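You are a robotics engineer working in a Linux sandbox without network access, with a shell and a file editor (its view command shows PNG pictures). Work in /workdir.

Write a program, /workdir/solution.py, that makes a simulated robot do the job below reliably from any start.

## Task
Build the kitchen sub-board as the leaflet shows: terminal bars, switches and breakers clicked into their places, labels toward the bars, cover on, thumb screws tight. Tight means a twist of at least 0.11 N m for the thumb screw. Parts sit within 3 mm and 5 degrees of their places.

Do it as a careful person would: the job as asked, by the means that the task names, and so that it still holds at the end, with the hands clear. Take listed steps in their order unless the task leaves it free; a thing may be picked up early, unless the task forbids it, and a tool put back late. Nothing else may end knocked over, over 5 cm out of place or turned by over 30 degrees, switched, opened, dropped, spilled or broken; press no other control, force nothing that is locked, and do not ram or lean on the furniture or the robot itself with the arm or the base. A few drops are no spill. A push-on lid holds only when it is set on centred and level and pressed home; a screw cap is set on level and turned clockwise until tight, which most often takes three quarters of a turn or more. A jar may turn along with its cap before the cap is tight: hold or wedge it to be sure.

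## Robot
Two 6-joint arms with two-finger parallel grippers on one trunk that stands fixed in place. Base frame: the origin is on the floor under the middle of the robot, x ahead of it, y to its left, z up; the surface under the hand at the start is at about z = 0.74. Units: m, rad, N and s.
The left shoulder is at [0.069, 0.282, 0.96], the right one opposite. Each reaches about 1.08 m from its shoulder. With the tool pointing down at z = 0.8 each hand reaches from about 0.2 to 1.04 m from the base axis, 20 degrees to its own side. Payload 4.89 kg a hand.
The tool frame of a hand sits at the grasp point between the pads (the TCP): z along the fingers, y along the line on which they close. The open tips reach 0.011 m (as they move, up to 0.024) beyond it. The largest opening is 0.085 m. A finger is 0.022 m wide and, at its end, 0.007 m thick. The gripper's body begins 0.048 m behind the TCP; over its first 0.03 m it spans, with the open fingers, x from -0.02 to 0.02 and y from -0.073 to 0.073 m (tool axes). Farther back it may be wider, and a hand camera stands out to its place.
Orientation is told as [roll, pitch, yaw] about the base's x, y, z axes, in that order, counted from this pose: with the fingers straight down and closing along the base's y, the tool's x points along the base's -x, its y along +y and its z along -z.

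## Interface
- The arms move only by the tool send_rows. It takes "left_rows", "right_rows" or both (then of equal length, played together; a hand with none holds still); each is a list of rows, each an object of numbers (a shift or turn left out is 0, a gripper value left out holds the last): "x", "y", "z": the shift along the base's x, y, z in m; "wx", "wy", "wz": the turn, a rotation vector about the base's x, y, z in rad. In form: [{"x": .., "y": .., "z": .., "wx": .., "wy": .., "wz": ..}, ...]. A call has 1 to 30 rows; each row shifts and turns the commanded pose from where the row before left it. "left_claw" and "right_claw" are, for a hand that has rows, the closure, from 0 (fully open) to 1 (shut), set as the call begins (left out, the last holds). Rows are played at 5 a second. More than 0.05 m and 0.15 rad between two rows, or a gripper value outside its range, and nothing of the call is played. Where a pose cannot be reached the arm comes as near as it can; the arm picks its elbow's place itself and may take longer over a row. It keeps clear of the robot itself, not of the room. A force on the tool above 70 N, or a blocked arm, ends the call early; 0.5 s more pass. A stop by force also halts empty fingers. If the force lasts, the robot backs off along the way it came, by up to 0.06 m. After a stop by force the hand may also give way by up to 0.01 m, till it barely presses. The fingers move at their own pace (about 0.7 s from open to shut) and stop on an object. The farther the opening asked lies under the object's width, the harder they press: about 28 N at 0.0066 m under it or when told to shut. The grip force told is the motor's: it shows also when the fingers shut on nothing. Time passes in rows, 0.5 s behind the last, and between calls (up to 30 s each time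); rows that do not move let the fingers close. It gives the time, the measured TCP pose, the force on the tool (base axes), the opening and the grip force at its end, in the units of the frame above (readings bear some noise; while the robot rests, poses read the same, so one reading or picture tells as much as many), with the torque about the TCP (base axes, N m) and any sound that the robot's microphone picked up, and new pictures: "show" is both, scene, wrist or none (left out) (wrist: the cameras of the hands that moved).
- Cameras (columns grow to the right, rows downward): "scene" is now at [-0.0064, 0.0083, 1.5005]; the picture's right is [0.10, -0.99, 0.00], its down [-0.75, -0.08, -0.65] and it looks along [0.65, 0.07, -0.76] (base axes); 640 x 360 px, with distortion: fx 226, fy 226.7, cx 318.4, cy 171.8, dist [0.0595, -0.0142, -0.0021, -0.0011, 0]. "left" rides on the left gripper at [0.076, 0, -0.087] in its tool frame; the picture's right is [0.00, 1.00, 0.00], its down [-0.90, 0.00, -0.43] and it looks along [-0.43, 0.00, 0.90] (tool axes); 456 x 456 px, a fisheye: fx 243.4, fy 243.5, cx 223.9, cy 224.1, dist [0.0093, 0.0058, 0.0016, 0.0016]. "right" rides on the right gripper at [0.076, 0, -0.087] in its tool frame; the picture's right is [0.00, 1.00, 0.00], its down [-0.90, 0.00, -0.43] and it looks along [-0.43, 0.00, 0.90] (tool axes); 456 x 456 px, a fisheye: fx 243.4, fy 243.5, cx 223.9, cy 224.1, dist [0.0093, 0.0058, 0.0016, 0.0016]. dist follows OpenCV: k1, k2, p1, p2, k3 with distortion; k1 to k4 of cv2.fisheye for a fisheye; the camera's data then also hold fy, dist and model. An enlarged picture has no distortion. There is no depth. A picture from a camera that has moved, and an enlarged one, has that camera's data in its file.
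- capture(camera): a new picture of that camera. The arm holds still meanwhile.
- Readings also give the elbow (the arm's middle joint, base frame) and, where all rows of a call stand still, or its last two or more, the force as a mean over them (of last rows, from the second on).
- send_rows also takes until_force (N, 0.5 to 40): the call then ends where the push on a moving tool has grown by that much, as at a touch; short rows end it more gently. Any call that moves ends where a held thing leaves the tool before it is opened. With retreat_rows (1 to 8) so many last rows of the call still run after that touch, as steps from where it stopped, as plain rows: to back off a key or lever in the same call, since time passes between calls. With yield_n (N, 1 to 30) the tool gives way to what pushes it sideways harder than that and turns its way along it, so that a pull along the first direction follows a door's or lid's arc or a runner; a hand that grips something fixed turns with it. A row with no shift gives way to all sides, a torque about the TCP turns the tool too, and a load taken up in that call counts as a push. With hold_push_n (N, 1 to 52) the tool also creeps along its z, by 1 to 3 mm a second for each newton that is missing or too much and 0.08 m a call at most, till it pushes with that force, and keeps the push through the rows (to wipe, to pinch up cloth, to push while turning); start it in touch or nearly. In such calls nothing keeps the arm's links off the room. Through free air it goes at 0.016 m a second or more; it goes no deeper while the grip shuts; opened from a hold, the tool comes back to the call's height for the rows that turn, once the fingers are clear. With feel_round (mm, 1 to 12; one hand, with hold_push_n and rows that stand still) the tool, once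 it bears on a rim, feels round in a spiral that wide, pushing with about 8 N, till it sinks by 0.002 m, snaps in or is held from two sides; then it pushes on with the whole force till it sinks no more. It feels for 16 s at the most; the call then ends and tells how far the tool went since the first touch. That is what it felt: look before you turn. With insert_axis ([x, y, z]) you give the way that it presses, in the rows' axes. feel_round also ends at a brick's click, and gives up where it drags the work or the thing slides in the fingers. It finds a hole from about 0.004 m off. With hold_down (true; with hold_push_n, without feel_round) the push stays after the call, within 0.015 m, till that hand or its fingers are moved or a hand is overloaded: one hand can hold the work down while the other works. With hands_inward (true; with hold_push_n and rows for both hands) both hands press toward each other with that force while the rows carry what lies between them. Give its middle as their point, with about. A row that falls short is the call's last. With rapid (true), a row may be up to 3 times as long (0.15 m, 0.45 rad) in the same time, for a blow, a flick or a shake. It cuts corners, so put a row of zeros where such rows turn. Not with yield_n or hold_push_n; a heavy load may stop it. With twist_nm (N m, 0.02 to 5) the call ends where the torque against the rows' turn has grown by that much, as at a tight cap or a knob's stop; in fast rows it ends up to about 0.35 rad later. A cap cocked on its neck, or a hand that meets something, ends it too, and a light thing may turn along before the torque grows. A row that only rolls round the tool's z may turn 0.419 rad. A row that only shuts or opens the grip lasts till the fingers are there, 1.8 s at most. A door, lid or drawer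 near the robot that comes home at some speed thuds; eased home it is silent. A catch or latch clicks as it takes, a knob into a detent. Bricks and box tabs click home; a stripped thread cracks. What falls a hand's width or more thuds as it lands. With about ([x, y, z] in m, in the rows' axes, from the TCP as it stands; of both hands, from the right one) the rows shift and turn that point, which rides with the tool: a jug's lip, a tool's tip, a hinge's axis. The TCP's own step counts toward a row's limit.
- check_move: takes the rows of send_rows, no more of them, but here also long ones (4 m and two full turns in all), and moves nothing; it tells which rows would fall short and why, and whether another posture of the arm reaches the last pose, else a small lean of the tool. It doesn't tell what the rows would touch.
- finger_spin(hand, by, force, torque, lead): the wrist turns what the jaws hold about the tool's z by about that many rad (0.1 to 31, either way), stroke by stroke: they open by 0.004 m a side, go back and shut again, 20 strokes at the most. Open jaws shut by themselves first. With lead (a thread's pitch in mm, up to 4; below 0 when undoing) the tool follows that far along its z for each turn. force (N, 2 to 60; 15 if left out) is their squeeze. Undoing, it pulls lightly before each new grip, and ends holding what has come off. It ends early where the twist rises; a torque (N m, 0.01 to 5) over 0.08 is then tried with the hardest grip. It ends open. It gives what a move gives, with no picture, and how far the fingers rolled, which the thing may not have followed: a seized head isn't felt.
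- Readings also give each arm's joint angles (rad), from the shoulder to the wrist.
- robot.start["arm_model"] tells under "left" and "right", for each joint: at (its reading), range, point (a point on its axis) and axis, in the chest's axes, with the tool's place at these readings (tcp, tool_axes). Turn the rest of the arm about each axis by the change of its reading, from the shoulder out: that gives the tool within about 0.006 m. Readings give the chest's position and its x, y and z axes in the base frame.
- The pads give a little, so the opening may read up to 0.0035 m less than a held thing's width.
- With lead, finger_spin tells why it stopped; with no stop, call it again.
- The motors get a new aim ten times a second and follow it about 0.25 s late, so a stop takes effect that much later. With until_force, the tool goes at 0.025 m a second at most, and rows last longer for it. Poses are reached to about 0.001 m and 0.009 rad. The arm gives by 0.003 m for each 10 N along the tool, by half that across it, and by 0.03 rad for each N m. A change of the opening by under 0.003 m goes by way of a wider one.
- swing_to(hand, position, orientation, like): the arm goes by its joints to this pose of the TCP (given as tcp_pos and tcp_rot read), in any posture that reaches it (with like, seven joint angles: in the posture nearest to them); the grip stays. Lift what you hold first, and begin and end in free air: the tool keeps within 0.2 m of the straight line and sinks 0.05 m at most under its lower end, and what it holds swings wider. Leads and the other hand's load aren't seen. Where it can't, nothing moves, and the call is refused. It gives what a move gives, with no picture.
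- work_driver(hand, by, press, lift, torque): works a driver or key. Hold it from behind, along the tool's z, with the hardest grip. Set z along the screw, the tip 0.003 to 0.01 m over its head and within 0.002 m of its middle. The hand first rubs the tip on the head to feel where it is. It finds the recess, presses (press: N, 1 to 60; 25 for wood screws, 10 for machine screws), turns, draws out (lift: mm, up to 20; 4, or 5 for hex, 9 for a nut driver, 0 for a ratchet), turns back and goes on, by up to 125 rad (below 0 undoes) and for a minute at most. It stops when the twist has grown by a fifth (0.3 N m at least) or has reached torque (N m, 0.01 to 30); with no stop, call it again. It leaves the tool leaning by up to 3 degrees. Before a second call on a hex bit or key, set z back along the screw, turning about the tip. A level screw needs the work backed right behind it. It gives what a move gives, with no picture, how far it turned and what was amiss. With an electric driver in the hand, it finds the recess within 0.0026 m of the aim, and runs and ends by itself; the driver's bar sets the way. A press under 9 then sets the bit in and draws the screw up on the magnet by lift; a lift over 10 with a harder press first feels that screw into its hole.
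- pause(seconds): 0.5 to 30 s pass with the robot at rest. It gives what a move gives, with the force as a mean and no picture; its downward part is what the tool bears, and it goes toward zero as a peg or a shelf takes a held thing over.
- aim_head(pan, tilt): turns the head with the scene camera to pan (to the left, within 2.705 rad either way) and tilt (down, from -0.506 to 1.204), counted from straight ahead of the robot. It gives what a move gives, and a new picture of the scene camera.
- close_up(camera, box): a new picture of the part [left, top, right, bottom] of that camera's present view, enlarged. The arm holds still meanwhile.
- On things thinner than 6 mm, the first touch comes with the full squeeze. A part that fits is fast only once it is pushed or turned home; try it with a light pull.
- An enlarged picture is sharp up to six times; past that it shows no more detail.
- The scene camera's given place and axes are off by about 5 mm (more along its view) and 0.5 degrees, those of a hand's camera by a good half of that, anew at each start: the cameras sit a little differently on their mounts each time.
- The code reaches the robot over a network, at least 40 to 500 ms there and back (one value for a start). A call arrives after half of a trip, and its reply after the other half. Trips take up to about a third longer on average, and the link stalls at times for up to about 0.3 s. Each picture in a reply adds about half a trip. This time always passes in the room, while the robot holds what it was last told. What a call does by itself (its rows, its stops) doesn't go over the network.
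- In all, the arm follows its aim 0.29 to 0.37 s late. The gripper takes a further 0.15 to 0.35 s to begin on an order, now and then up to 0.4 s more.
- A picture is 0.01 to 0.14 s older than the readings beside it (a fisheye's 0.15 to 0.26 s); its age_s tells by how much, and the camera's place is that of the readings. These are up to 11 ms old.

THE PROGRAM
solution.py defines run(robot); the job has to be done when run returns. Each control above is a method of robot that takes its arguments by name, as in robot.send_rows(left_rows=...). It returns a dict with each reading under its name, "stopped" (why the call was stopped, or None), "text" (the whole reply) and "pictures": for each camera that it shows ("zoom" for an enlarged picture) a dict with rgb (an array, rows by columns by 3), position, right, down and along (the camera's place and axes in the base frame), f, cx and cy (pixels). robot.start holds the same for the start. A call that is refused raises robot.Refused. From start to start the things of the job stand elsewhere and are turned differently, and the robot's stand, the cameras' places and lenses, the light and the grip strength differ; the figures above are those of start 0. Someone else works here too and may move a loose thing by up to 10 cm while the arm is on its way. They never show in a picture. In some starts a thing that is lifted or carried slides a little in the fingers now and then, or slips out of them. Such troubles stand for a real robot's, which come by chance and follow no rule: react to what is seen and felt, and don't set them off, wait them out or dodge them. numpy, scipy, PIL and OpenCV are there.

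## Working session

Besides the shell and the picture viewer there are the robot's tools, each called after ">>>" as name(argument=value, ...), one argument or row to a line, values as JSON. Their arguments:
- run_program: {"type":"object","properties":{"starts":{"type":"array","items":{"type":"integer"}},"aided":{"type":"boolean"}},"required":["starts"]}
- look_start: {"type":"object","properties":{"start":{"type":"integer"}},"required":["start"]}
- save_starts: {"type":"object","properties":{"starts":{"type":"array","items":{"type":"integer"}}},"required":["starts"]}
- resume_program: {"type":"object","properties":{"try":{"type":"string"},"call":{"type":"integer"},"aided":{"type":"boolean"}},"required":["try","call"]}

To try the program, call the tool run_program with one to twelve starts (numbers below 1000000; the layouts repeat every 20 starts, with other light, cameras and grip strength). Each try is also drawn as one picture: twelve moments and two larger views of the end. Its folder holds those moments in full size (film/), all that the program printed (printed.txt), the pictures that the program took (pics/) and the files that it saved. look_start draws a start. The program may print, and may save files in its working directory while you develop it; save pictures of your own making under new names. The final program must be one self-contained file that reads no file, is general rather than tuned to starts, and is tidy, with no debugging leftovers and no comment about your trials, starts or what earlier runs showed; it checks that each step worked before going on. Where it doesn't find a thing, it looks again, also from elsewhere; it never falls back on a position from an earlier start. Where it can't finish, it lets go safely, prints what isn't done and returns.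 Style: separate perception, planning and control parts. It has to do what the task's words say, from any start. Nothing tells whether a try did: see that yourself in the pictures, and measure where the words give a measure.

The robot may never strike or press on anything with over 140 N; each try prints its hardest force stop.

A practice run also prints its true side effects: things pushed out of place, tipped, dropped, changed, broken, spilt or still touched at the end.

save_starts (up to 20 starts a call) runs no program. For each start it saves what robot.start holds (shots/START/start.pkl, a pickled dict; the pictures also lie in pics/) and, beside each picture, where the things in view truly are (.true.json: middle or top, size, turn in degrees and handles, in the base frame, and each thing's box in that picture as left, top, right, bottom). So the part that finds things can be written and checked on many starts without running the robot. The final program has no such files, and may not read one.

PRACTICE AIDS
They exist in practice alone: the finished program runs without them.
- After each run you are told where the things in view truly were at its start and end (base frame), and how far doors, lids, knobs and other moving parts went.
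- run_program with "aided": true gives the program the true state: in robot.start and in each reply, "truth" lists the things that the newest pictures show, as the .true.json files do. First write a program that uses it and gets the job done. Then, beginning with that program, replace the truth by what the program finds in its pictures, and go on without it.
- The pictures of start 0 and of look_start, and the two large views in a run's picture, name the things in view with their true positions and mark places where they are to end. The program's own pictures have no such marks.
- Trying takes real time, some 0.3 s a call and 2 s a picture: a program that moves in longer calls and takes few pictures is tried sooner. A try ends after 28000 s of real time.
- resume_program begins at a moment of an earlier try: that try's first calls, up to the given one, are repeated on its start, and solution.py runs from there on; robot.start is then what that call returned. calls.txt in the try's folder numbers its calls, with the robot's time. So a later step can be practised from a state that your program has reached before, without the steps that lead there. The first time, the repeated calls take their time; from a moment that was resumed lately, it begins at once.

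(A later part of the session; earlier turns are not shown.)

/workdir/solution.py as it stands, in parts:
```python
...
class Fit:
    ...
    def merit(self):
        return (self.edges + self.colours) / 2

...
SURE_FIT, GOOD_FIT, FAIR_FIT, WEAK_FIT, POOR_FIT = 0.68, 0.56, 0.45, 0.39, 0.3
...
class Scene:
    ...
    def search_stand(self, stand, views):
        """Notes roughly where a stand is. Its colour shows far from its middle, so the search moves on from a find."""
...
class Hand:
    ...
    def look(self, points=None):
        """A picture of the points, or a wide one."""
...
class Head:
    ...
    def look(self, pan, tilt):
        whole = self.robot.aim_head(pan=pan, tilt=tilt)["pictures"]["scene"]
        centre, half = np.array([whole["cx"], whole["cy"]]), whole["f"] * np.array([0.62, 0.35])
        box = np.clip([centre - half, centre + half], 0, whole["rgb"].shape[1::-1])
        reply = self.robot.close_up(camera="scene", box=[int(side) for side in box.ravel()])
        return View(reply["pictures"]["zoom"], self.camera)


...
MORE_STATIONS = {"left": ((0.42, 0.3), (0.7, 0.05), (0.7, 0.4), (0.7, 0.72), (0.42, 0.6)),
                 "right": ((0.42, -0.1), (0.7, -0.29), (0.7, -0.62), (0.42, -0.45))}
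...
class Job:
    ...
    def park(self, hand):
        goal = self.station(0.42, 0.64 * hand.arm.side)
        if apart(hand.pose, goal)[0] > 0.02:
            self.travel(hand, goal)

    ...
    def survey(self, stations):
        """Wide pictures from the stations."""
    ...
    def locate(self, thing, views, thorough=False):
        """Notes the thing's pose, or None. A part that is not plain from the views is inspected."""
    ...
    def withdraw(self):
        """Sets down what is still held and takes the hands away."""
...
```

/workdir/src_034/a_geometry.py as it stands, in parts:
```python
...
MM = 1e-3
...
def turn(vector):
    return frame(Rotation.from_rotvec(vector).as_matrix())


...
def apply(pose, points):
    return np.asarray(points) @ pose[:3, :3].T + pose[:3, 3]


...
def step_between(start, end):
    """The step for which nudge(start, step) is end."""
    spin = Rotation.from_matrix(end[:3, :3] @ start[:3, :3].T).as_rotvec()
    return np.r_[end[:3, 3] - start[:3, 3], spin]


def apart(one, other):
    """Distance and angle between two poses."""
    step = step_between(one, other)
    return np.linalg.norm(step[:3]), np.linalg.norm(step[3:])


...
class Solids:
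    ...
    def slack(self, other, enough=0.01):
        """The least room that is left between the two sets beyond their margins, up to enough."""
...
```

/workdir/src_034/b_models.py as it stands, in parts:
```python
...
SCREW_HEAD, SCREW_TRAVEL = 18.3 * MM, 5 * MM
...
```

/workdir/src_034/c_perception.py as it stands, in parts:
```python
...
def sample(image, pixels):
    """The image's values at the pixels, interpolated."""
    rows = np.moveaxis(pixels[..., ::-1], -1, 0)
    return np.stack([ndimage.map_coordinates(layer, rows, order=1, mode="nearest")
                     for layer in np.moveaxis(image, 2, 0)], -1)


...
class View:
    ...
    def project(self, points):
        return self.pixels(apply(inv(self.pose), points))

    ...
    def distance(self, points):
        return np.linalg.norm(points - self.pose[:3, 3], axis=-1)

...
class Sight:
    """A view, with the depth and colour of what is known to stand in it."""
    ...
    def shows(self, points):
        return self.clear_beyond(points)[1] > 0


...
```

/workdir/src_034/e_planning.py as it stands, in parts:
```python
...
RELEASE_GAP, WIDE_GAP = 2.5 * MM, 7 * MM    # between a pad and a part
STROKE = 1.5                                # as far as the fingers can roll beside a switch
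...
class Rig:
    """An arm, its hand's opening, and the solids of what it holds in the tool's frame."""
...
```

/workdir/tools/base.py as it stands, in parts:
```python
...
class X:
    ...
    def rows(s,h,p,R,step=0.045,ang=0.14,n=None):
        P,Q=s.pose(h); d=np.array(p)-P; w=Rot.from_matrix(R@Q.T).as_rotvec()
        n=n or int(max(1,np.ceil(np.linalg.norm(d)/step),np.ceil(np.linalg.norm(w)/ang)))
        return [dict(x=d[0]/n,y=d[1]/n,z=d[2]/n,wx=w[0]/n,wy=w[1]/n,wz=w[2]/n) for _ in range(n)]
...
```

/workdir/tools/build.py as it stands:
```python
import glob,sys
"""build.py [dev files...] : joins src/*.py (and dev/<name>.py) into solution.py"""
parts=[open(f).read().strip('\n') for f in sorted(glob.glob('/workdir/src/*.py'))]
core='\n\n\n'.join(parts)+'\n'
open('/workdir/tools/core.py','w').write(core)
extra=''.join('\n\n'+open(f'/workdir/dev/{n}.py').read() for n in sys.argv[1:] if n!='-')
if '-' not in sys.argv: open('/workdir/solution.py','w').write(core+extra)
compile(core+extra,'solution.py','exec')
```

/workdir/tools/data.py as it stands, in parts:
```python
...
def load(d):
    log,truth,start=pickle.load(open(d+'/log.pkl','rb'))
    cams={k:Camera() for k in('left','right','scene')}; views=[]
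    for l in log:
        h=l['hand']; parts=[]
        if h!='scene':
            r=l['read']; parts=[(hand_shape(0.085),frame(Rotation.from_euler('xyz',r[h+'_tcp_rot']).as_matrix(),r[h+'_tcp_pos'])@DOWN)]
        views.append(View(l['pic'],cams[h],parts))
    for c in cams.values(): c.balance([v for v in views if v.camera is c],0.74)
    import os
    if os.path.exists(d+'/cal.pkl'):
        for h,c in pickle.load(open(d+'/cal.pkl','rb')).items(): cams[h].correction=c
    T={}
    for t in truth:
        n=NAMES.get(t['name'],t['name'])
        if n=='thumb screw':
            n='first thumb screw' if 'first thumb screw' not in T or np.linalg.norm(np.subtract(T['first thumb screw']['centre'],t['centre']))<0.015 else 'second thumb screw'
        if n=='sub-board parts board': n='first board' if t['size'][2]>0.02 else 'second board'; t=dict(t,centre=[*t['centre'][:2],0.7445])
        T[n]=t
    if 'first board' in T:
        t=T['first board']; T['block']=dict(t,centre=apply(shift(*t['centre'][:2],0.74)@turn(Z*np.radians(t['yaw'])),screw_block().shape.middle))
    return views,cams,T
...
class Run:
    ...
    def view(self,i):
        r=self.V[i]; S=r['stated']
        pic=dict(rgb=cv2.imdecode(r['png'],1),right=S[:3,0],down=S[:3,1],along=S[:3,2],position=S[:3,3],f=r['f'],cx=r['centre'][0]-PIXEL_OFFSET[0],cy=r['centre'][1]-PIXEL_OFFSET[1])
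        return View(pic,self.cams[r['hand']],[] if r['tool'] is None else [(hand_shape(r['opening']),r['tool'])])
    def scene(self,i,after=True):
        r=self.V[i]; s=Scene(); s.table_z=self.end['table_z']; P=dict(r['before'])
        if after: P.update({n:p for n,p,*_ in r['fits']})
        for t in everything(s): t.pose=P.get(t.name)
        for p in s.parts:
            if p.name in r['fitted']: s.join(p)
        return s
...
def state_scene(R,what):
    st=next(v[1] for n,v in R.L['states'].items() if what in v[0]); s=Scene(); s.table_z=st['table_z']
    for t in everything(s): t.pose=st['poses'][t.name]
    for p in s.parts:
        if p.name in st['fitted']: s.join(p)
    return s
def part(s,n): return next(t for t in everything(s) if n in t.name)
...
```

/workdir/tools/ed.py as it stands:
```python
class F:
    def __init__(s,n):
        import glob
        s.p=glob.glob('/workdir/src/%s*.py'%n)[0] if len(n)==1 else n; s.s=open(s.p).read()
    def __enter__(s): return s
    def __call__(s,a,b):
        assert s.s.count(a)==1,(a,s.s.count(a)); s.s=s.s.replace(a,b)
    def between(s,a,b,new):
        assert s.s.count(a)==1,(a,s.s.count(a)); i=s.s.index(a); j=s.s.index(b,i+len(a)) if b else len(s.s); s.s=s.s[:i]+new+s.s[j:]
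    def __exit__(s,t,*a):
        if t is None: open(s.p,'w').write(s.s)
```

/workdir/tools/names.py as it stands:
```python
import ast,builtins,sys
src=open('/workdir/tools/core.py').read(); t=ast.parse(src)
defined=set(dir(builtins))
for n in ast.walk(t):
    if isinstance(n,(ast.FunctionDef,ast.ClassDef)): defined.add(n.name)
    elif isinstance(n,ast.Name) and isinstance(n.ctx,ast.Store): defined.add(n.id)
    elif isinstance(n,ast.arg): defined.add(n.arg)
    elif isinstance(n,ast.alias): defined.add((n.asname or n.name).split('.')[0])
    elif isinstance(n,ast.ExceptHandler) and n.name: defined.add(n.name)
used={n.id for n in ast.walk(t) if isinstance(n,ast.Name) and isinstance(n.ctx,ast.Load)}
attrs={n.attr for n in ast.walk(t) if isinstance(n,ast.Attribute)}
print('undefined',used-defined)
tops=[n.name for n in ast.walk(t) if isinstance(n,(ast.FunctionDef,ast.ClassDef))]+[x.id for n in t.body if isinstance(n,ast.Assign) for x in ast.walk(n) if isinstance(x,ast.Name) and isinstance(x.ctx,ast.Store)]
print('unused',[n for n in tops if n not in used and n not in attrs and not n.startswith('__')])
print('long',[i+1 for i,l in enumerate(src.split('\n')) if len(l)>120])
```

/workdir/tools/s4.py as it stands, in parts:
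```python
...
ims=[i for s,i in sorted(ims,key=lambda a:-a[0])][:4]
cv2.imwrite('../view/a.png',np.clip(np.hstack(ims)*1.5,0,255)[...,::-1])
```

```bash
cd /workdir/tools; export OMP_NUM_THREADS=1 OPENBLAS_NUM_THREADS=1; cat > t8.py <<'E'
from data import *
import glob
for d in sorted(glob.glob('../runs/034_*')):
    A=Run(d).L['aims']; last={}; rows=[]
    for n,h,st,mv,aim,pose,F in A:
        e=step_between(aim,pose); L=apart(last[h],pose)[0] if h in last else 0; last[h]=pose
        rows.append((n,h,st,mv,L,e,np.linalg.norm(F)))
    for name,sel in (('long',lambda r:r[4]>0.1),('mid',lambda r:0.01<r[4]<0.1),('short',lambda r:r[4]<0.01 and r[3]),('still',lambda r:not r[3])):
        e=np.array([np.linalg.norm(r[5][:2]) for r in rows if sel(r) and not r[2] and r[6]<4])*1e3
        print(d[-3:],name,len(e),'rms %.2f p95 %.2f max %.1f'%(np.sqrt((e**2).mean()),np.percentile(e,95),e.max()))
    for i,r in enumerate(rows):
        if not r[2] and np.linalg.norm(r[5][:3])>3.2e-3 and r[6]<4: print('    ',[(q[0],q[1][0],int(q[4]*1e3),list(np.round(q[5][:3]*1e3,1).tolist())) for q in rows[i:i+3]])
E
python t8.py | cut -c1-170
```

```text
840 long 89 rms 1.04 p95 1.85 max 2.3
840 mid 84 rms 0.92 p95 1.53 max 1.9
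840 short 147 rms 0.55 p95 1.16 max 1.4
840 still 59 rms 0.82 p95 1.43 max 1.7
842 long 89 rms 1.58 p95 2.74 max 3.4
842 mid 87 rms 1.15 p95 2.17 max 3.2
842 short 141 rms 0.72 p95 1.31 max 3.0
842 still 65 rms 0.93 p95 1.83 max 2.2
     [(1, 'r', 0, [0.5, 3.0, -1.3]), (2, 'l', 0, [0.2, 0.7, -0.9]), (4, 'l', 228, [-1.0, 0.6, -1.2])]
     [(50, 'l', 430, [-2.1, 2.7, 0.6]), (52, 'l', 161, [-1.2, -0.3, 0.3]), (54, 'l', 241, [-0.2, -1.5, 1.3])]
     [(56, 'l', 594, [0.1, 3.3, 0.5]), (57, 'r', 532, [-1.3, 0.4, 0.5]), (59, 'r', 163, [-0.1, 0.3, -1.3])]
     [(61, 'r', 241, [-0.0, -1.6, -3.1]), (63, 'r', 475, [0.6, -0.9, 0.2]), (64, 'l', 552, [2.2, -1.2, 0.5])]
     [(118, 'r', 519, [3.2, -0.9, -1.5]), (121, 'r', 2, [2.3, -0.4, -1.0]), (122, 'r', 91, [1.6, -0.5, -2.1])]
     [(209, 'r', 29, [-0.6, -3.2, -1.1]), (211, 'r', 5, [-1.0, -1.4, -0.3]), (212, 'r', 33, [-0.7, 0.2, -0.4])]
     [(225, 'r', 45, [-0.8, 0.6, 3.5]), (226, 'r', 0, [-0.7, 0.5, 2.8]), (228, 'r', 401, [0.2, -0.4, 2.9])]
847 long 167 rms 2.25 p95 3.95 max 7.5
847 mid 103 rms 1.51 p95 2.75 max 4.1
847 short 154 rms 0.95 p95 1.94 max 3.1
847 still 78 rms 1.30 p95 2.70 max 3.6
     [(6, 'l', 339, [-4.5, -0.8, -0.1]), (8, 'l', 227, [-2.3, -0.1, 0.6]), (10, 'l', 176, [0.9, 1.7, -0.6])]
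     [(24, 'l', 719, [-1.1, 3.8, -1.3]), (26, 'l', 123, [-0.5, -1.3, 0.3]), (28, 'l', 188, [-1.0, -3.3, -3.4])]
     [(28, 'l', 188, [-1.0, -3.3, -3.4]), (30, 'l', 68, [0.3, 0.1, 1.0]), (32, 'l', 97, [-1.4, 0.5, 1.6])]
     [(45, 'r', 137, [1.4, -0.6, -3.6]), (47, 'r', 146, [0.2, 0.4, 0.4]), (49, 'r', 593, [1.9, 0.8, -1.0])]
     [(50, 'l', 437, [1.1, 2.7, 2.0]), (52, 'l', 158, [-1.8, -0.0, 4.0]), (54, 'l', 241, [4.0, -1.0, 1.9])]
     [(52, 'l', 158, [-1.8, -0.0, 4.0]), (54, 'l', 241, [4.0, -1.0, 1.9]), (56, 'l', 56, [-0.7, -1.2, -0.0])]
     [(54, 'l', 241, [4.0, -1.0, 1.9]), (56, 'l', 56, [-0.7, -1.2, -0.0]), (58, 'l', 165, [1.1, 0.7, 0.4])]
     [(60, 'l', 242, [-1.7, -1.7, -2.5]), (62, 'l', 294, [-0.2, 1.1, 1.8]), (63, 'l', 0, [-0.2, 0.8, 1.4])]
     [(110, 'r', 339, [-6.2, -1.1, -0.6]), (112, 'r', 217, [6.7, 3.4, 0.4]), (114, 'r', 514, [0.6, 1.2, 0.4])]
     [(112, 'r', 217, [6.7, 3.4, 0.4]), (114, 'r', 514, [0.6, 1.2, 0.4]), (116, 'r', 160, [-1.7, -0.2, 1.7])]
     [(133, 'l', 671, [-2.8, -3.6, 0.5]), (134, 'l', 0, [-2.2, -2.8, 0.5]), (136, 'l', 10, [-1.8, -0.6, -1.0])]
     [(134, 'l', 0, [-2.2, -2.8, 0.5]), (136, 'l', 10, [-1.8, -0.6, -1.0]), (138, 'l', 55, [-0.0, -0.5, 1.2])]
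     [(159, 'l', 176, [3.6, -0.6, -0.7]), (160, 'r', 542, [-4.0, -0.7, 1.2]), (162, 'r', 231, [-2.6, -2.0, -0.4])]
     [(160, 'r', 542, [-4.0, -0.7, 1.2]), (162, 'r', 231, [-2.6, -2.0, -0.4]), (164, 'r', 338, [1.9, -0.3, -1.6])]
     [(162, 'r', 231, [-2.6, -2.0, -0.4]), (164, 'r', 338, [1.9, -0.3, -1.6]), (166, 'r', 232, [-1.0, 0.9, -0.1])]
     [(200, 'l', 450, [2.3, -2.2, -0.3]), (202, 'l', 228, [0.8, 3.3, 0.2]), (204, 'l', 339, [0.4, 2.3, -2.1])]
     [(202, 'l', 228, [0.8, 3.3, 0.2]), (204, 'l', 339, [0.4, 2.3, -2.1]), (206, 'l', 230, [0.4, 0.1, -0.2])]
     [(208, 'l', 176, [2.0, -2.8, -2.1]), (209, 'r', 545, [2.1, -0.1, 2.1]), (210, 'r', 0, [1.7, -0.2, 1.7])]
     [(216, 'r', 230, [1.6, 2.9, -0.2]), (218, 'r', 362, [-0.6, 0.9, -1.1]), (220, 'r', 163, [0.4, 1.4, 0.6])]
     [(222, 'r', 239, [-2.2, 1.5, -2.2]), (224, 'r', 356, [-0.5, 0.0, 0.2]), (226, 'r', 164, [1.4, 0.4, 0.7])]
     [(233, 'r', 68, [2.5, -3.3, -0.2]), (235, 'r', 6, [1.2, -1.1, 0.7]), (236, 'r', 23, [-0.6, 0.3, -0.4])]
     [(241, 'r', 117, [2.6, 1.0, 1.8]), (242, 'r', 17, [0.3, 0.3, 4.9]), (243, 'r', 0, [0.1, 0.0, 0.2])]
     [(256, 'l', 449, [-0.7, -3.8, -1.6]), (258, 'l', 234, [3.7, -0.2, -2.3]), (260, 'l', 337, [2.7, -2.6, -1.5])]
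     [(258, 'l', 234, [3.7, -0.2, -2.3]), (260, 'l', 337, [2.7, -2.6, -1.5]), (262, 'l', 232, [0.6, -2.7, -0.9])]
     [(260, 'l', 337, [2.7, -2.6, -1.5]), (262, 'l', 232, [0.6, -2.7, -0.9]), (264, 'l', 180, [-0.1, -0.9, -0.9])]
     [(276, 'r', 162, [-1.5, 1.2, 2.6]), (278, 'r', 242, [-1.9, -0.8, -1.7]), (280, 'r', 358, [1.3, 2.8, -0.2])]
     [(300, 'r', 36, [2.3, 2.0, -1.0]), (301, 'r', 671, [-1.5, -1.5, -0.6]), (302, 'l', 530, [1.1, 0.5, -0.5])]
     [(303, 'l', 296, [3.5, -0.2, -1.8]), (304, 'l', 0, [2.8, -0.2, -1.3]), (306, 'l', 85, [-0.0, 1.3, -3.4])]
     [(306, 'l', 85, [-0.0, 1.3, -3.4]), (308, 'l', 4, [-0.2, -0.1, -1.0]), (309, 'l', 27, [-0.6, -0.6, -0.5])]
     [(320, 'r', 573, [-2.7, -1.7, -1.9]), (321, 'r', 74, [-1.2, -0.9, -0.3]), (322, 'r', 0, [-0.9, -0.8, -0.1])]
     [(498, 'l', 338, [-0.7, -2.3, 2.5]), (500, 'l', 227, [1.4, 0.7, 0.7]), (502, 'l', 180, [0.2, 1.7, 1.7])]
     [(506, 'r', 227, [-0.9, -2.0, -2.6]), (508, 'r', 338, [-4.1, 0.0, -1.2]), (510, 'r', 225, [0.9, 1.4, -0.0])]
     [(508, 'r', 338, [-4.1, 0.0, -1.2]), (510, 'r', 225, [0.9, 1.4, -0.0]), (512, 'r', 243, [-2.1, 0.5, 1.3])]
     [(517, 'l', 242, [-1.4, -1.3, -2.9]), (519, 'l', 479, [-1.5, -1.0, -0.4]), (520, 'r', 612, [1.1, -0.3, 1.3])]
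     [(557, 'l', 441, [1.2, -3.8, -1.6]), (558, 'l', 0, [0.9, -3.0, -1.3]), (560, 'l', 165, [0.8, -0.3, -2.8])]
     [(558, 'l', 0, [0.9, -3.0, -1.3]), (560, 'l', 165, [0.8, -0.3, -2.8]), (562, 'l', 240, [1.9, -0.7, 2.2])]
     [(564, 'l', 177, [-4.2, 1.8, -1.8]), (565, 'l', 0, [-3.3, 1.4, -1.6]), (567, 'l', 73, [-1.3, 2.4, -3.2])]
     [(565, 'l', 0, [-3.3, 1.4, -1.6]), (567, 'l', 73, [-1.3, 2.4, -3.2]), (569, 'l', 3, [-0.5, 0.2, -0.3])]
     [(567, 'l', 73, [-1.3, 2.4, -3.2]), (569, 'l', 3, [-0.5, 0.2, -0.3]), (570, 'l', 17, [-1.0, -0.8, 0.1])]
     [(594, 'l', 169, [1.5, -3.0, -2.1]), (595, 'l', 0, [1.2, -2.4, -1.8]), (597, 'l', 62, [3.1, -0.6, -0.5])]
     [(595, 'l', 0, [1.2, -2.4, -1.8]), (597, 'l', 62, [3.1, -0.6, -0.5]), (599, 'l', 6, [1.2, -0.5, -0.2])]
     [(636, 'r', 550, [2.4, -1.0, -3.2]), (637, 'r', 0, [1.9, -0.9, -2.6]), (639, 'r', 64, [0.2, 0.6, -2.3])]
     [(637, 'r', 0, [1.9, -0.9, -2.6]), (639, 'r', 64, [0.2, 0.6, -2.3]), (641, 'r', 3, [0.8, -0.4, -0.5])]
     [(705, 'r', 164, [2.9, 1.1, -2.1]), (707, 'r', 239, [1.4, 1.3, -2.6]), (709, 'r', 428, [-0.7, -0.4, 3.4])]
     [(707, 'r', 239, [1.4, 1.3, -2.6]), (709, 'r', 428, [-0.7, -0.4, 3.4]), (710, 'l', 618, [-0.9, 1.5, 0.5])]
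     [(709, 'r', 428, [-0.7, -0.4, 3.4]), (710, 'l', 618, [-0.9, 1.5, 0.5]), (711, 'l', 0, [-0.6, 1.2, 0.4])]
855 long 92 rms 1.54 p95 2.84 max 3.1
855 mid 66 rms 1.29 p95 2.32 max 3.7
855 short 164 rms 0.65 p95 1.32 max 1.8
855 still 57 rms 1.02 p95 1.91 max 2.2
     [(98, 'l', 80, [-3.1, -0.8, 1.3]), (100, 'l', 7, [-1.7, -0.2, -0.3]), (101, 'l', 26, [-0.7, -0.5, -1.5])]
     [(121, 'r', 31, [-0.6, 3.7, 0.4]), (123, 'r', 6, [0.9, 1.4, 0.2]), (124, 'r', 30, [-0.2, 1.2, 0.4])]
     [(138, 'l', 228, [-0.2, -3.1, 1.2]), (140, 'l', 181, [-1.3, 0.8, -1.0]), (141, 'r', 543, [0.6, 0.3, -1.2])]
     [(153, 'l', 163, [0.1, -1.8, -2.7]), (155, 'l', 238, [-0.2, -0.7, -1.5]), (157, 'l', 117, [-0.5, 0.4, -1.2])]
859 long 71 rms 1.08 p95 1.70 max 2.3
859 mid 72 rms 0.87 p95 1.45 max 1.7
859 short 148 rms 0.59 p95 1.06 max 1.6
859 still 52 rms 0.85 p95 1.45 max 1.6
```

```bash
cd /workdir; grep -l Traceback runs/*/log.txt runs/*/printed.txt 2>/dev/null; for f in $(grep -l Traceback runs/*/log.txt); do grep -A40 Traceback $f | grep -B2 "Error" | tail -3; done; cat runs/0[23][0-9]_*/printed.txt | grep -v "tight at" | sed 's/^[a-z]* the [a-z ]*: //' | sort | uniq -c | sort -rn | head -30; tail -qn1 runs/034*/log.txt
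```

```text
runs/011_start131/log.txt
runs/012_start131/log.txt
runs/021_start500/log.txt
runs/021_start502/log.txt
runs/021_start503/log.txt
runs/021_start504/log.txt
runs/021_start506/log.txt
runs/021_start507/log.txt
runs/021_start509/log.txt
runs/021_start512/log.txt
runs/021_start513/log.txt
runs/021_start515/log.txt
runs/021_start516/log.txt
runs/021_start517/log.txt
runs/004_start11/printed.txt
runs/007_start11/printed.txt
    axes = Rotation.from_euler("xyz", reply[f"{self.name}_tcp_rot"]).as_matrix()
                                      ~~~~~^^^^^^^^^^^^^^^^^^^^^^^^
KeyError: 'left_tcp_rot'
    if after: after(r, time.process_time() - t0, *a, **k)
              ~~~~~^^^^^^^^^^^^^^^^^^^^^^^^^^^^^^^^^^^^^^
TypeError: <lambda>() got an unexpected keyword argument 'rough'
    if after: after(r, time.process_time() - t0, *a, **k)
              ~~~~~^^^^^^^^^^^^^^^^^^^^^^^^^^^^^^^^^^^^^^
TypeError: <lambda>() got an unexpected keyword argument 'rough'
    if after: after(r, time.process_time() - t0, *a, **k)
              ~~~~~^^^^^^^^^^^^^^^^^^^^^^^^^^^^^^^^^^^^^^
TypeError: <lambda>() got an unexpected keyword argument 'rough'
    if after: after(r, time.process_time() - t0, *a, **k)
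              ~~~~~^^^^^^^^^^^^^^^^^^^^^^^^^^^^^^^^^^^^^^
TypeError: <lambda>() got an unexpected keyword argument 'rough'
    if after: after(r, time.process_time() - t0, *a, **k)
              ~~~~~^^^^^^^^^^^^^^^^^^^^^^^^^^^^^^^^^^^^^^
TypeError: <lambda>() got an unexpected keyword argument 'rough'
    if after: after(r, time.process_time() - t0, *a, **k)
              ~~~~~^^^^^^^^^^^^^^^^^^^^^^^^^^^^^^^^^^^^^^
TypeError: <lambda>() got an unexpected keyword argument 'rough'
    if after: after(r, time.process_time() - t0, *a, **k)
              ~~~~~^^^^^^^^^^^^^^^^^^^^^^^^^^^^^^^^^^^^^^
TypeError: <lambda>() got an unexpected keyword argument 'rough'
    if after: after(r, time.process_time() - t0, *a, **k)
              ~~~~~^^^^^^^^^^^^^^^^^^^^^^^^^^^^^^^^^^^^^^
TypeError: <lambda>() got an unexpected keyword argument 'rough'
    if after: after(r, time.process_time() - t0, *a, **k)
              ~~~~~^^^^^^^^^^^^^^^^^^^^^^^^^^^^^^^^^^^^^^
TypeError: <lambda>() got an unexpected keyword argument 'rough'
    if after: after(r, time.process_time() - t0, *a, **k)
              ~~~~~^^^^^^^^^^^^^^^^^^^^^^^^^^^^^^^^^^^^^^
TypeError: <lambda>() got an unexpected keyword argument 'rough'
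    if after: after(r, time.process_time() - t0, *a, **k)
              ~~~~~^^^^^^^^^^^^^^^^^^^^^^^^^^^^^^^^^^^^^^
TypeError: <lambda>() got an unexpected keyword argument 'rough'
    if after: after(r, time.process_time() - t0, *a, **k)
              ~~~~~^^^^^^^^^^^^^^^^^^^^^^^^^^^^^^^^^^^^^^
TypeError: <lambda>() got an unexpected keyword argument 'rough'
     43 The sub-board is built.
     40 it slipped in the fingers
     34 dropped on purpose
     24 it is not in its seat
     15 the blue terminal bar is not to be found
     12 crash
     11 there is no way to grasp it
     11 the main switch is not to be found
      8 it is stuck where it lies
      7 the oven breaker is not to be found
      7 the green terminal bar is not to be found
      7 it does not go into its seat
      4 tightening: it does not get tight
      4 there is no free way
      4 a finger met something on the way down
      4 SKIP green terminal bar
      3 there is no place to set it down
      3 SKIP blue terminal bar
      3 Not done: fitting the second thumb screw; tightening the second thumb screw
      3 Not done: fitting the cover; fitting the first thumb screw; fitting the second thumb screw; tightening the first thumb screw; tightening the second thumb screw
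      3 Given up: fitting the cover
      2 the fingers did not shut on it as planned
      2 the back box is not to be found
      2 setting it down does not bring it nearer to its seat
      2 left_tcp_rot: [0.0, 0.597, 0.0]
      2 left_opening: 0.0853
      2 it does not sit in the fingers as it should
      2 SKIP main switch
      2 SKIP first thumb screw
      2 Not done: fitting the blue terminal bar; fitting the green terminal bar; fitting the main switch; fitting the trip switch; fitting the hob breaker; fitting the oven breaker; fitting the socket breaker; fitting the light breaker; fitting the cover; fitting the second thumb screw; tightening the first thumb screw; tightening the second thumb screw
543  1364 cpu 186 wall 1042
561  1255 cpu 151 wall 971
784  1696 cpu 243 wall 1280
557  1321 cpu 153 wall 1002
497  1191 cpu 128 wall 857
```

```bash
cd /workdir/tools; export OMP_NUM_THREADS=1 OPENBLAS_NUM_THREADS=1; cat > t9.py <<'E'
from data import *
import glob,os
tiles={}
for d in sorted(glob.glob('../runs/0[23][0-9]_*'),reverse=True):
    k=int(d.split('start')[1])%20
    if k in tiles or not os.path.exists(d+'/log.pkl'): continue
    try: R=Run(d); s=state_scene(R,''); P=s.stands[0].pose
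    except Exception as e: continue
    if P is None: continue
    vs=[R.view(i) for i in range(len(R.V)) if i<60]
    x,z=np.meshgrid(np.linspace(-210,210,380),np.linspace(265,0,270)); pts=apply(P,np.dstack([x,0.51*z-96.5,z])*MM)
    v=max(vs,key=lambda v:Sight(v,[]).shows(pts[::10,::10]).mean()**4*v.f/v.distance(pts[135,190]))
    t=sample(v.rgb,v.project(pts)).astype(np.uint8).copy(); cv2.putText(t,str(k),(340,20),0,0.7,(255,0,0),2); tiles[k]=t
T=[tiles[k] for k in sorted(tiles)]
while len(T)%5: T.append(T[0]*0)
cv2.imwrite('../view/a.png',np.vstack([np.hstack(T[k:k+5]) for k in range(0,len(T),5)])[...,::-1])
E
python t9.py
```

```text
(no output)
```

View /workdir/view/a.png

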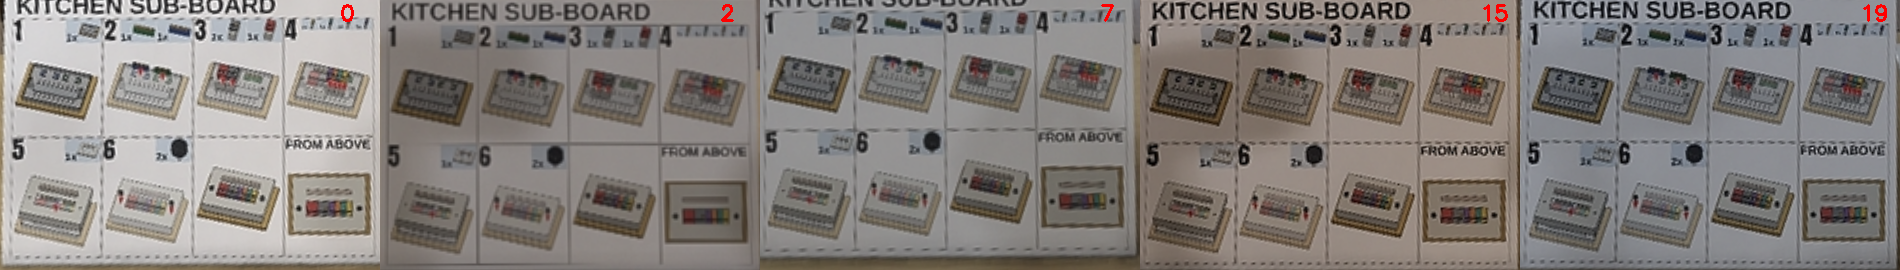

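```bash
cd /workdir/tools; export OMP_NUM_THREADS=1 OPENBLAS_NUM_THREADS=1; sed -i "s/t.pose=st\['poses'\]\[t.name\]/t.pose=st['poses'].get(t.name)/" data.py; python t9.py
```

```text
(no output)
```

View /workdir/view/a.png

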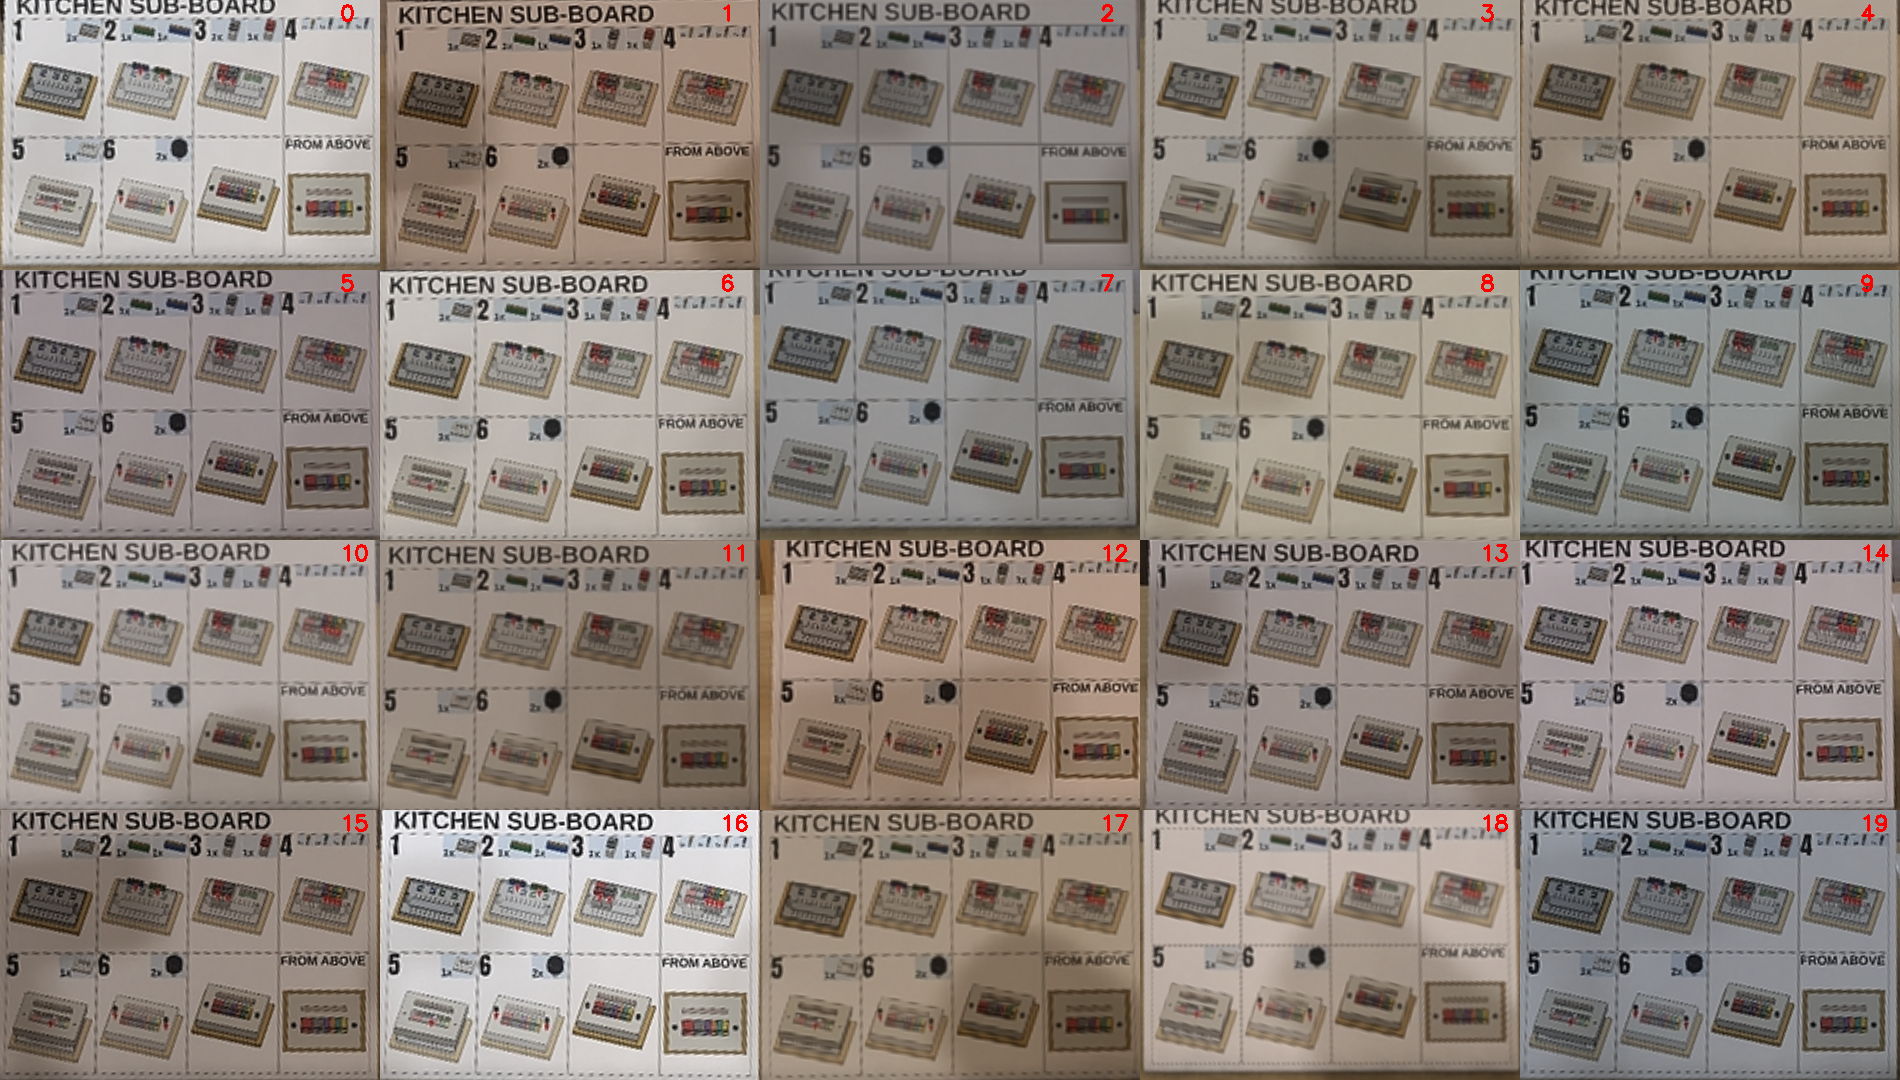

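```bash
cd /workdir/tools; export OMP_NUM_THREADS=1 OPENBLAS_NUM_THREADS=1; cat > t9.py <<'E'
from data import *
import glob,os
for d in sorted(glob.glob('../runs/03[0-9]_*')+glob.glob('../runs/028_*'),key=lambda d:int(d.split('start')[1])%20):
    if not os.path.exists(d+'/log.pkl'): continue
    R=Run(d); s=state_scene(R,'')
    print(d[8:],int(d.split('start')[1])%20,[None if t.pose is None else (np.round(t.pose[:3,3],3).tolist(),round(np.degrees(np.arctan2(t.pose[1,0],t.pose[0,0])))) for t in s.stands])
E
python t9.py
```

```text
034_start840 0 [([0.966, 0.067, 0.74], -93), ([1.1, -0.361, 0.739], 0)]
032_start821 1 [([0.973, 0.078, 0.739], -87), ([1.101, -0.361, 0.739], 0)]
034_start842 2 [([0.922, 0.084, 0.739], -79), ([1.051, -0.312, 0.739], 0)]
031_start803 3 [([0.937, -0.079, 0.739], -92), ([1.101, -0.462, 0.739], 0)]
032_start824 4 [([0.908, 0.12, 0.739], -93), ([1.052, -0.362, 0.739], 0)]
033_start845 5 [([0.975, 0.044, 0.739], -87), ([1.101, -0.414, 0.739], 0)]
034_start847 7 [([0.925, -0.006, 0.74], -86), ([1.052, -0.461, 0.74], 0)]
028_start708 8 [([0.911, 0.093, 0.739], -84), ([1.051, -0.311, 0.739], 0)]
032_start829 9 [([0.938, 0.036, 0.739], -90), ([1.1, -0.412, 0.739], 0)]
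033_start849 9 [([0.939, 0.035, 0.739], -89), ([1.101, -0.413, 0.739], 0)]
033_start850 10 [([1.017, -0.027, 0.74], -88), ([1.151, -0.461, 0.74], 0)]
030_start710 10 [([1.019, -0.027, 0.74], -89), ([1.152, -0.462, 0.74], 0)]
028_start710 10 [([1.018, -0.027, 0.739], -89), ([1.151, -0.461, 0.739], 0)]
028_start711 11 [([0.911, -0.055, 0.739], -96), ([1.05, -0.46, 0.739], 1)]
032_start832 12 [([1.015, 0.22, 0.739], -89), ([1.151, -0.261, 0.739], 0)]
031_start813 13 [([0.921, 0.035, 0.74], -87), ([1.05, -0.363, 0.739], 0)]
033_start854 14 [([0.907, 0.051, 0.739], -89), ([1.052, -0.312, 0.739], 0)]
028_start714 14 [([0.904, 0.052, 0.74], -89), ([1.049, -0.309, 0.74], 0)]
034_start855 15 [([0.909, 0.121, 0.739], -93), ([1.049, -0.362, 0.739], 0)]
031_start816 16 [([0.922, 0.084, 0.74], -91), ([1.051, -0.362, 0.74], 0)]
032_start837 17 [([0.96, -0.061, 0.74], -97), ([1.1, -0.411, 0.74], 0)]
030_start718 18 [([0.926, -0.072, 0.739], -82), ([1.051, -0.461, 0.739], 0)]
033_start858 18 [([0.925, -0.072, 0.739], -82), ([1.05, -0.461, 0.739], 0)]
028_start718 18 [([0.926, -0.072, 0.739], -82), ([1.051, -0.458, 0.739], 1)]
034_start859 19 [([0.888, 0.094, 0.739], -92), ([1.05, -0.261, 0.739], 0)]
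028_start719 19 [([0.888, 0.095, 0.739], -92), ([1.051, -0.259, 0.739], 0)]
```

```bash
cd /workdir; export OMP_NUM_THREADS=1 OPENBLAS_NUM_THREADS=1
cat > tools/e1.py <<'E'
from ed import F
with F('g') as r:
    r('''    def inspect(self, points):''','''    def look_ahead(self, *pans):
        """The head camera's pictures of the table's far side, with the hands out of its way."""
        for hand in self.hands.values():
            self.park(hand)
        return [self.head.look(pan, HEAD_TILT) for pan in pans]

    def inspect(self, points):''')
    r("STATION_HEIGHT = 0.35\n","STATION_HEIGHT, HEAD_TILT = 0.35, 0.62\n")
    r('''STATIONS = {"left": ((0.58, 0.22)''','''# Over which points of the table each hand takes its pictures: at first, and if something is still missing.
STATIONS = {"left": ((0.58, 0.22)''')
    r('''        views = self.survey(STATIONS)
        for hand in self.hands.values():
            self.park(hand)
        head_views = [self.head.look(pan, 0.62) for pan in (0.2, -0.3)]
''','''        views, head_views = self.survey(STATIONS), self.look_ahead(0.2, -0.3)
''')
    r('''            scene.search_stand(stand, views + head_views)
''','''            scene.search_stand(stand, views + head_views)
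            if stand.pose is None:
                scene.search_stand(stand, self.survey(MORE_STATIONS) + self.look_ahead(0.4, 0, -0.4))
''')
    r('''        for thing in sorted(scene.parts, key=lambda part: part.colour in ("slate", "dark")) + scene.boards:
            self.locate(thing, views)
''','''        missing = sorted(scene.parts, key=lambda part: part.colour in ("slate", "dark")) + scene.boards
        for stations in ({}, MORE_STATIONS):
            views += self.survey(stations if missing else {})
            for thing in missing:
                self.locate(thing, views)
            missing = [thing for thing in missing if thing.pose is None]
''')
    r('''TRIES = 8
''','''TRIES = 8           # for each step
''')
    r('''    except Setback as reason:
        print(f"Given up: {reason}")
    job.withdraw()
''','''    except (Setback, robot.Refused) as reason:
        print(f"Given up: {reason}")
    finally:
        job.withdraw()
''')
    r('''class Job:
''','''class Job:
    """Joins perception, planning and control to build the sub-board."""

''')
with F('d') as r:
    r('''SURE_FIT, GOOD_FIT''','''# Grades of a fit's merit.
SURE_FIT, GOOD_FIT''')
    r('''WORK_AREA, CELL = np.array([(0.26, -0.72), (1.2, 0.85)]), 5 * MM
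STANDS_BEYOND = 0.7
''','''# Between which corners things are looked for, how finely, and beyond which x the leaflet stands are.
WORK_AREA, CELL, STANDS_BEYOND = np.array([(0.26, -0.72), (1.2, 0.85)]), 5 * MM, 0.7
''')
E
PYTHONPATH=tools python tools/e1.py; python tools/names.py; python tools/build.py; python -c "import solution"; wc solution.py; grep -n "truth\|pickle\|open(\|import " solution.py
```

```text
undefined set()
unused []
long [1570]
  2249  13732 111607 solution.py
7:import itertools
8:from collections import Counter, defaultdict
9:from dataclasses import dataclass, field
10:from functools import cached_property, lru_cache
12:import cv2
13:import numpy as np
14:from scipy import ndimage, optimize
15:from scipy.spatial.transform import Rotation
```

```bash
cd /workdir; python tools/names.py; awk 'length>120{print FILENAME": "FNR": "$0}' src/*.py; cat tools/names.py | head -20
```

```text
undefined set()
unused []
long [1571]
src/e_planning.py: 401:         if Rig(arm, SCREW_HEAD + 2 * WIDE_GAP).slack([pose @ turn(Z * STROKE * share) for share in (-0.5, 0, 0.5)], obstacles) > 0:
import ast,builtins,sys
src=open('/workdir/tools/core.py').read(); t=ast.parse(src)
defined=set(dir(builtins))
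for n in ast.walk(t):
    if isinstance(n,(ast.FunctionDef,ast.ClassDef)): defined.add(n.name)
    elif isinstance(n,ast.Name) and isinstance(n.ctx,ast.Store): defined.add(n.id)
    elif isinstance(n,ast.arg): defined.add(n.arg)
    elif isinstance(n,ast.alias): defined.add((n.asname or n.name).split('.')[0])
    elif isinstance(n,ast.ExceptHandler) and n.name: defined.add(n.name)
used={n.id for n in ast.walk(t) if isinstance(n,ast.Name) and isinstance(n.ctx,ast.Load)}
attrs={n.attr for n in ast.walk(t) if isinstance(n,ast.Attribute)}
print('undefined',used-defined)
tops=[n.name for n in ast.walk(t) if isinstance(n,(ast.FunctionDef,ast.ClassDef))]+[x.id for n in t.body if isinstance(n,ast.Assign) for x in ast.walk(n) if isinstance(x,ast.Name) and isinstance(x.ctx,ast.Store)]
print('unused',[n for n in tops if n not in used and n not in attrs and not n.startswith('__')])
print('long',[i+1 for i,l in enumerate(src.split('\n')) if len(l)>120])
```

```bash
cd /workdir; export OMP_NUM_THREADS=1 OPENBLAS_NUM_THREADS=1
cat > tools/e1.py <<'E'
from ed import F
with F('e') as r:
    r('''        if Rig(arm, SCREW_HEAD + 2 * WIDE_GAP).slack([pose @ turn(Z * STROKE * share) for share in (-0.5, 0, 0.5)], obstacles) > 0:
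''','''        stroke = [pose @ turn(Z * STROKE * share) for share in (-0.5, 0, 0.5)]
        if Rig(arm, SCREW_HEAD + 2 * WIDE_GAP).slack(stroke, obstacles) > 0:
''')
E
PYTHONPATH=tools python tools/e1.py; python tools/build.py log; python tools/names.py; python -c "import solution"; cp -r src src_035
```

```text
undefined set()
unused []
long []
```

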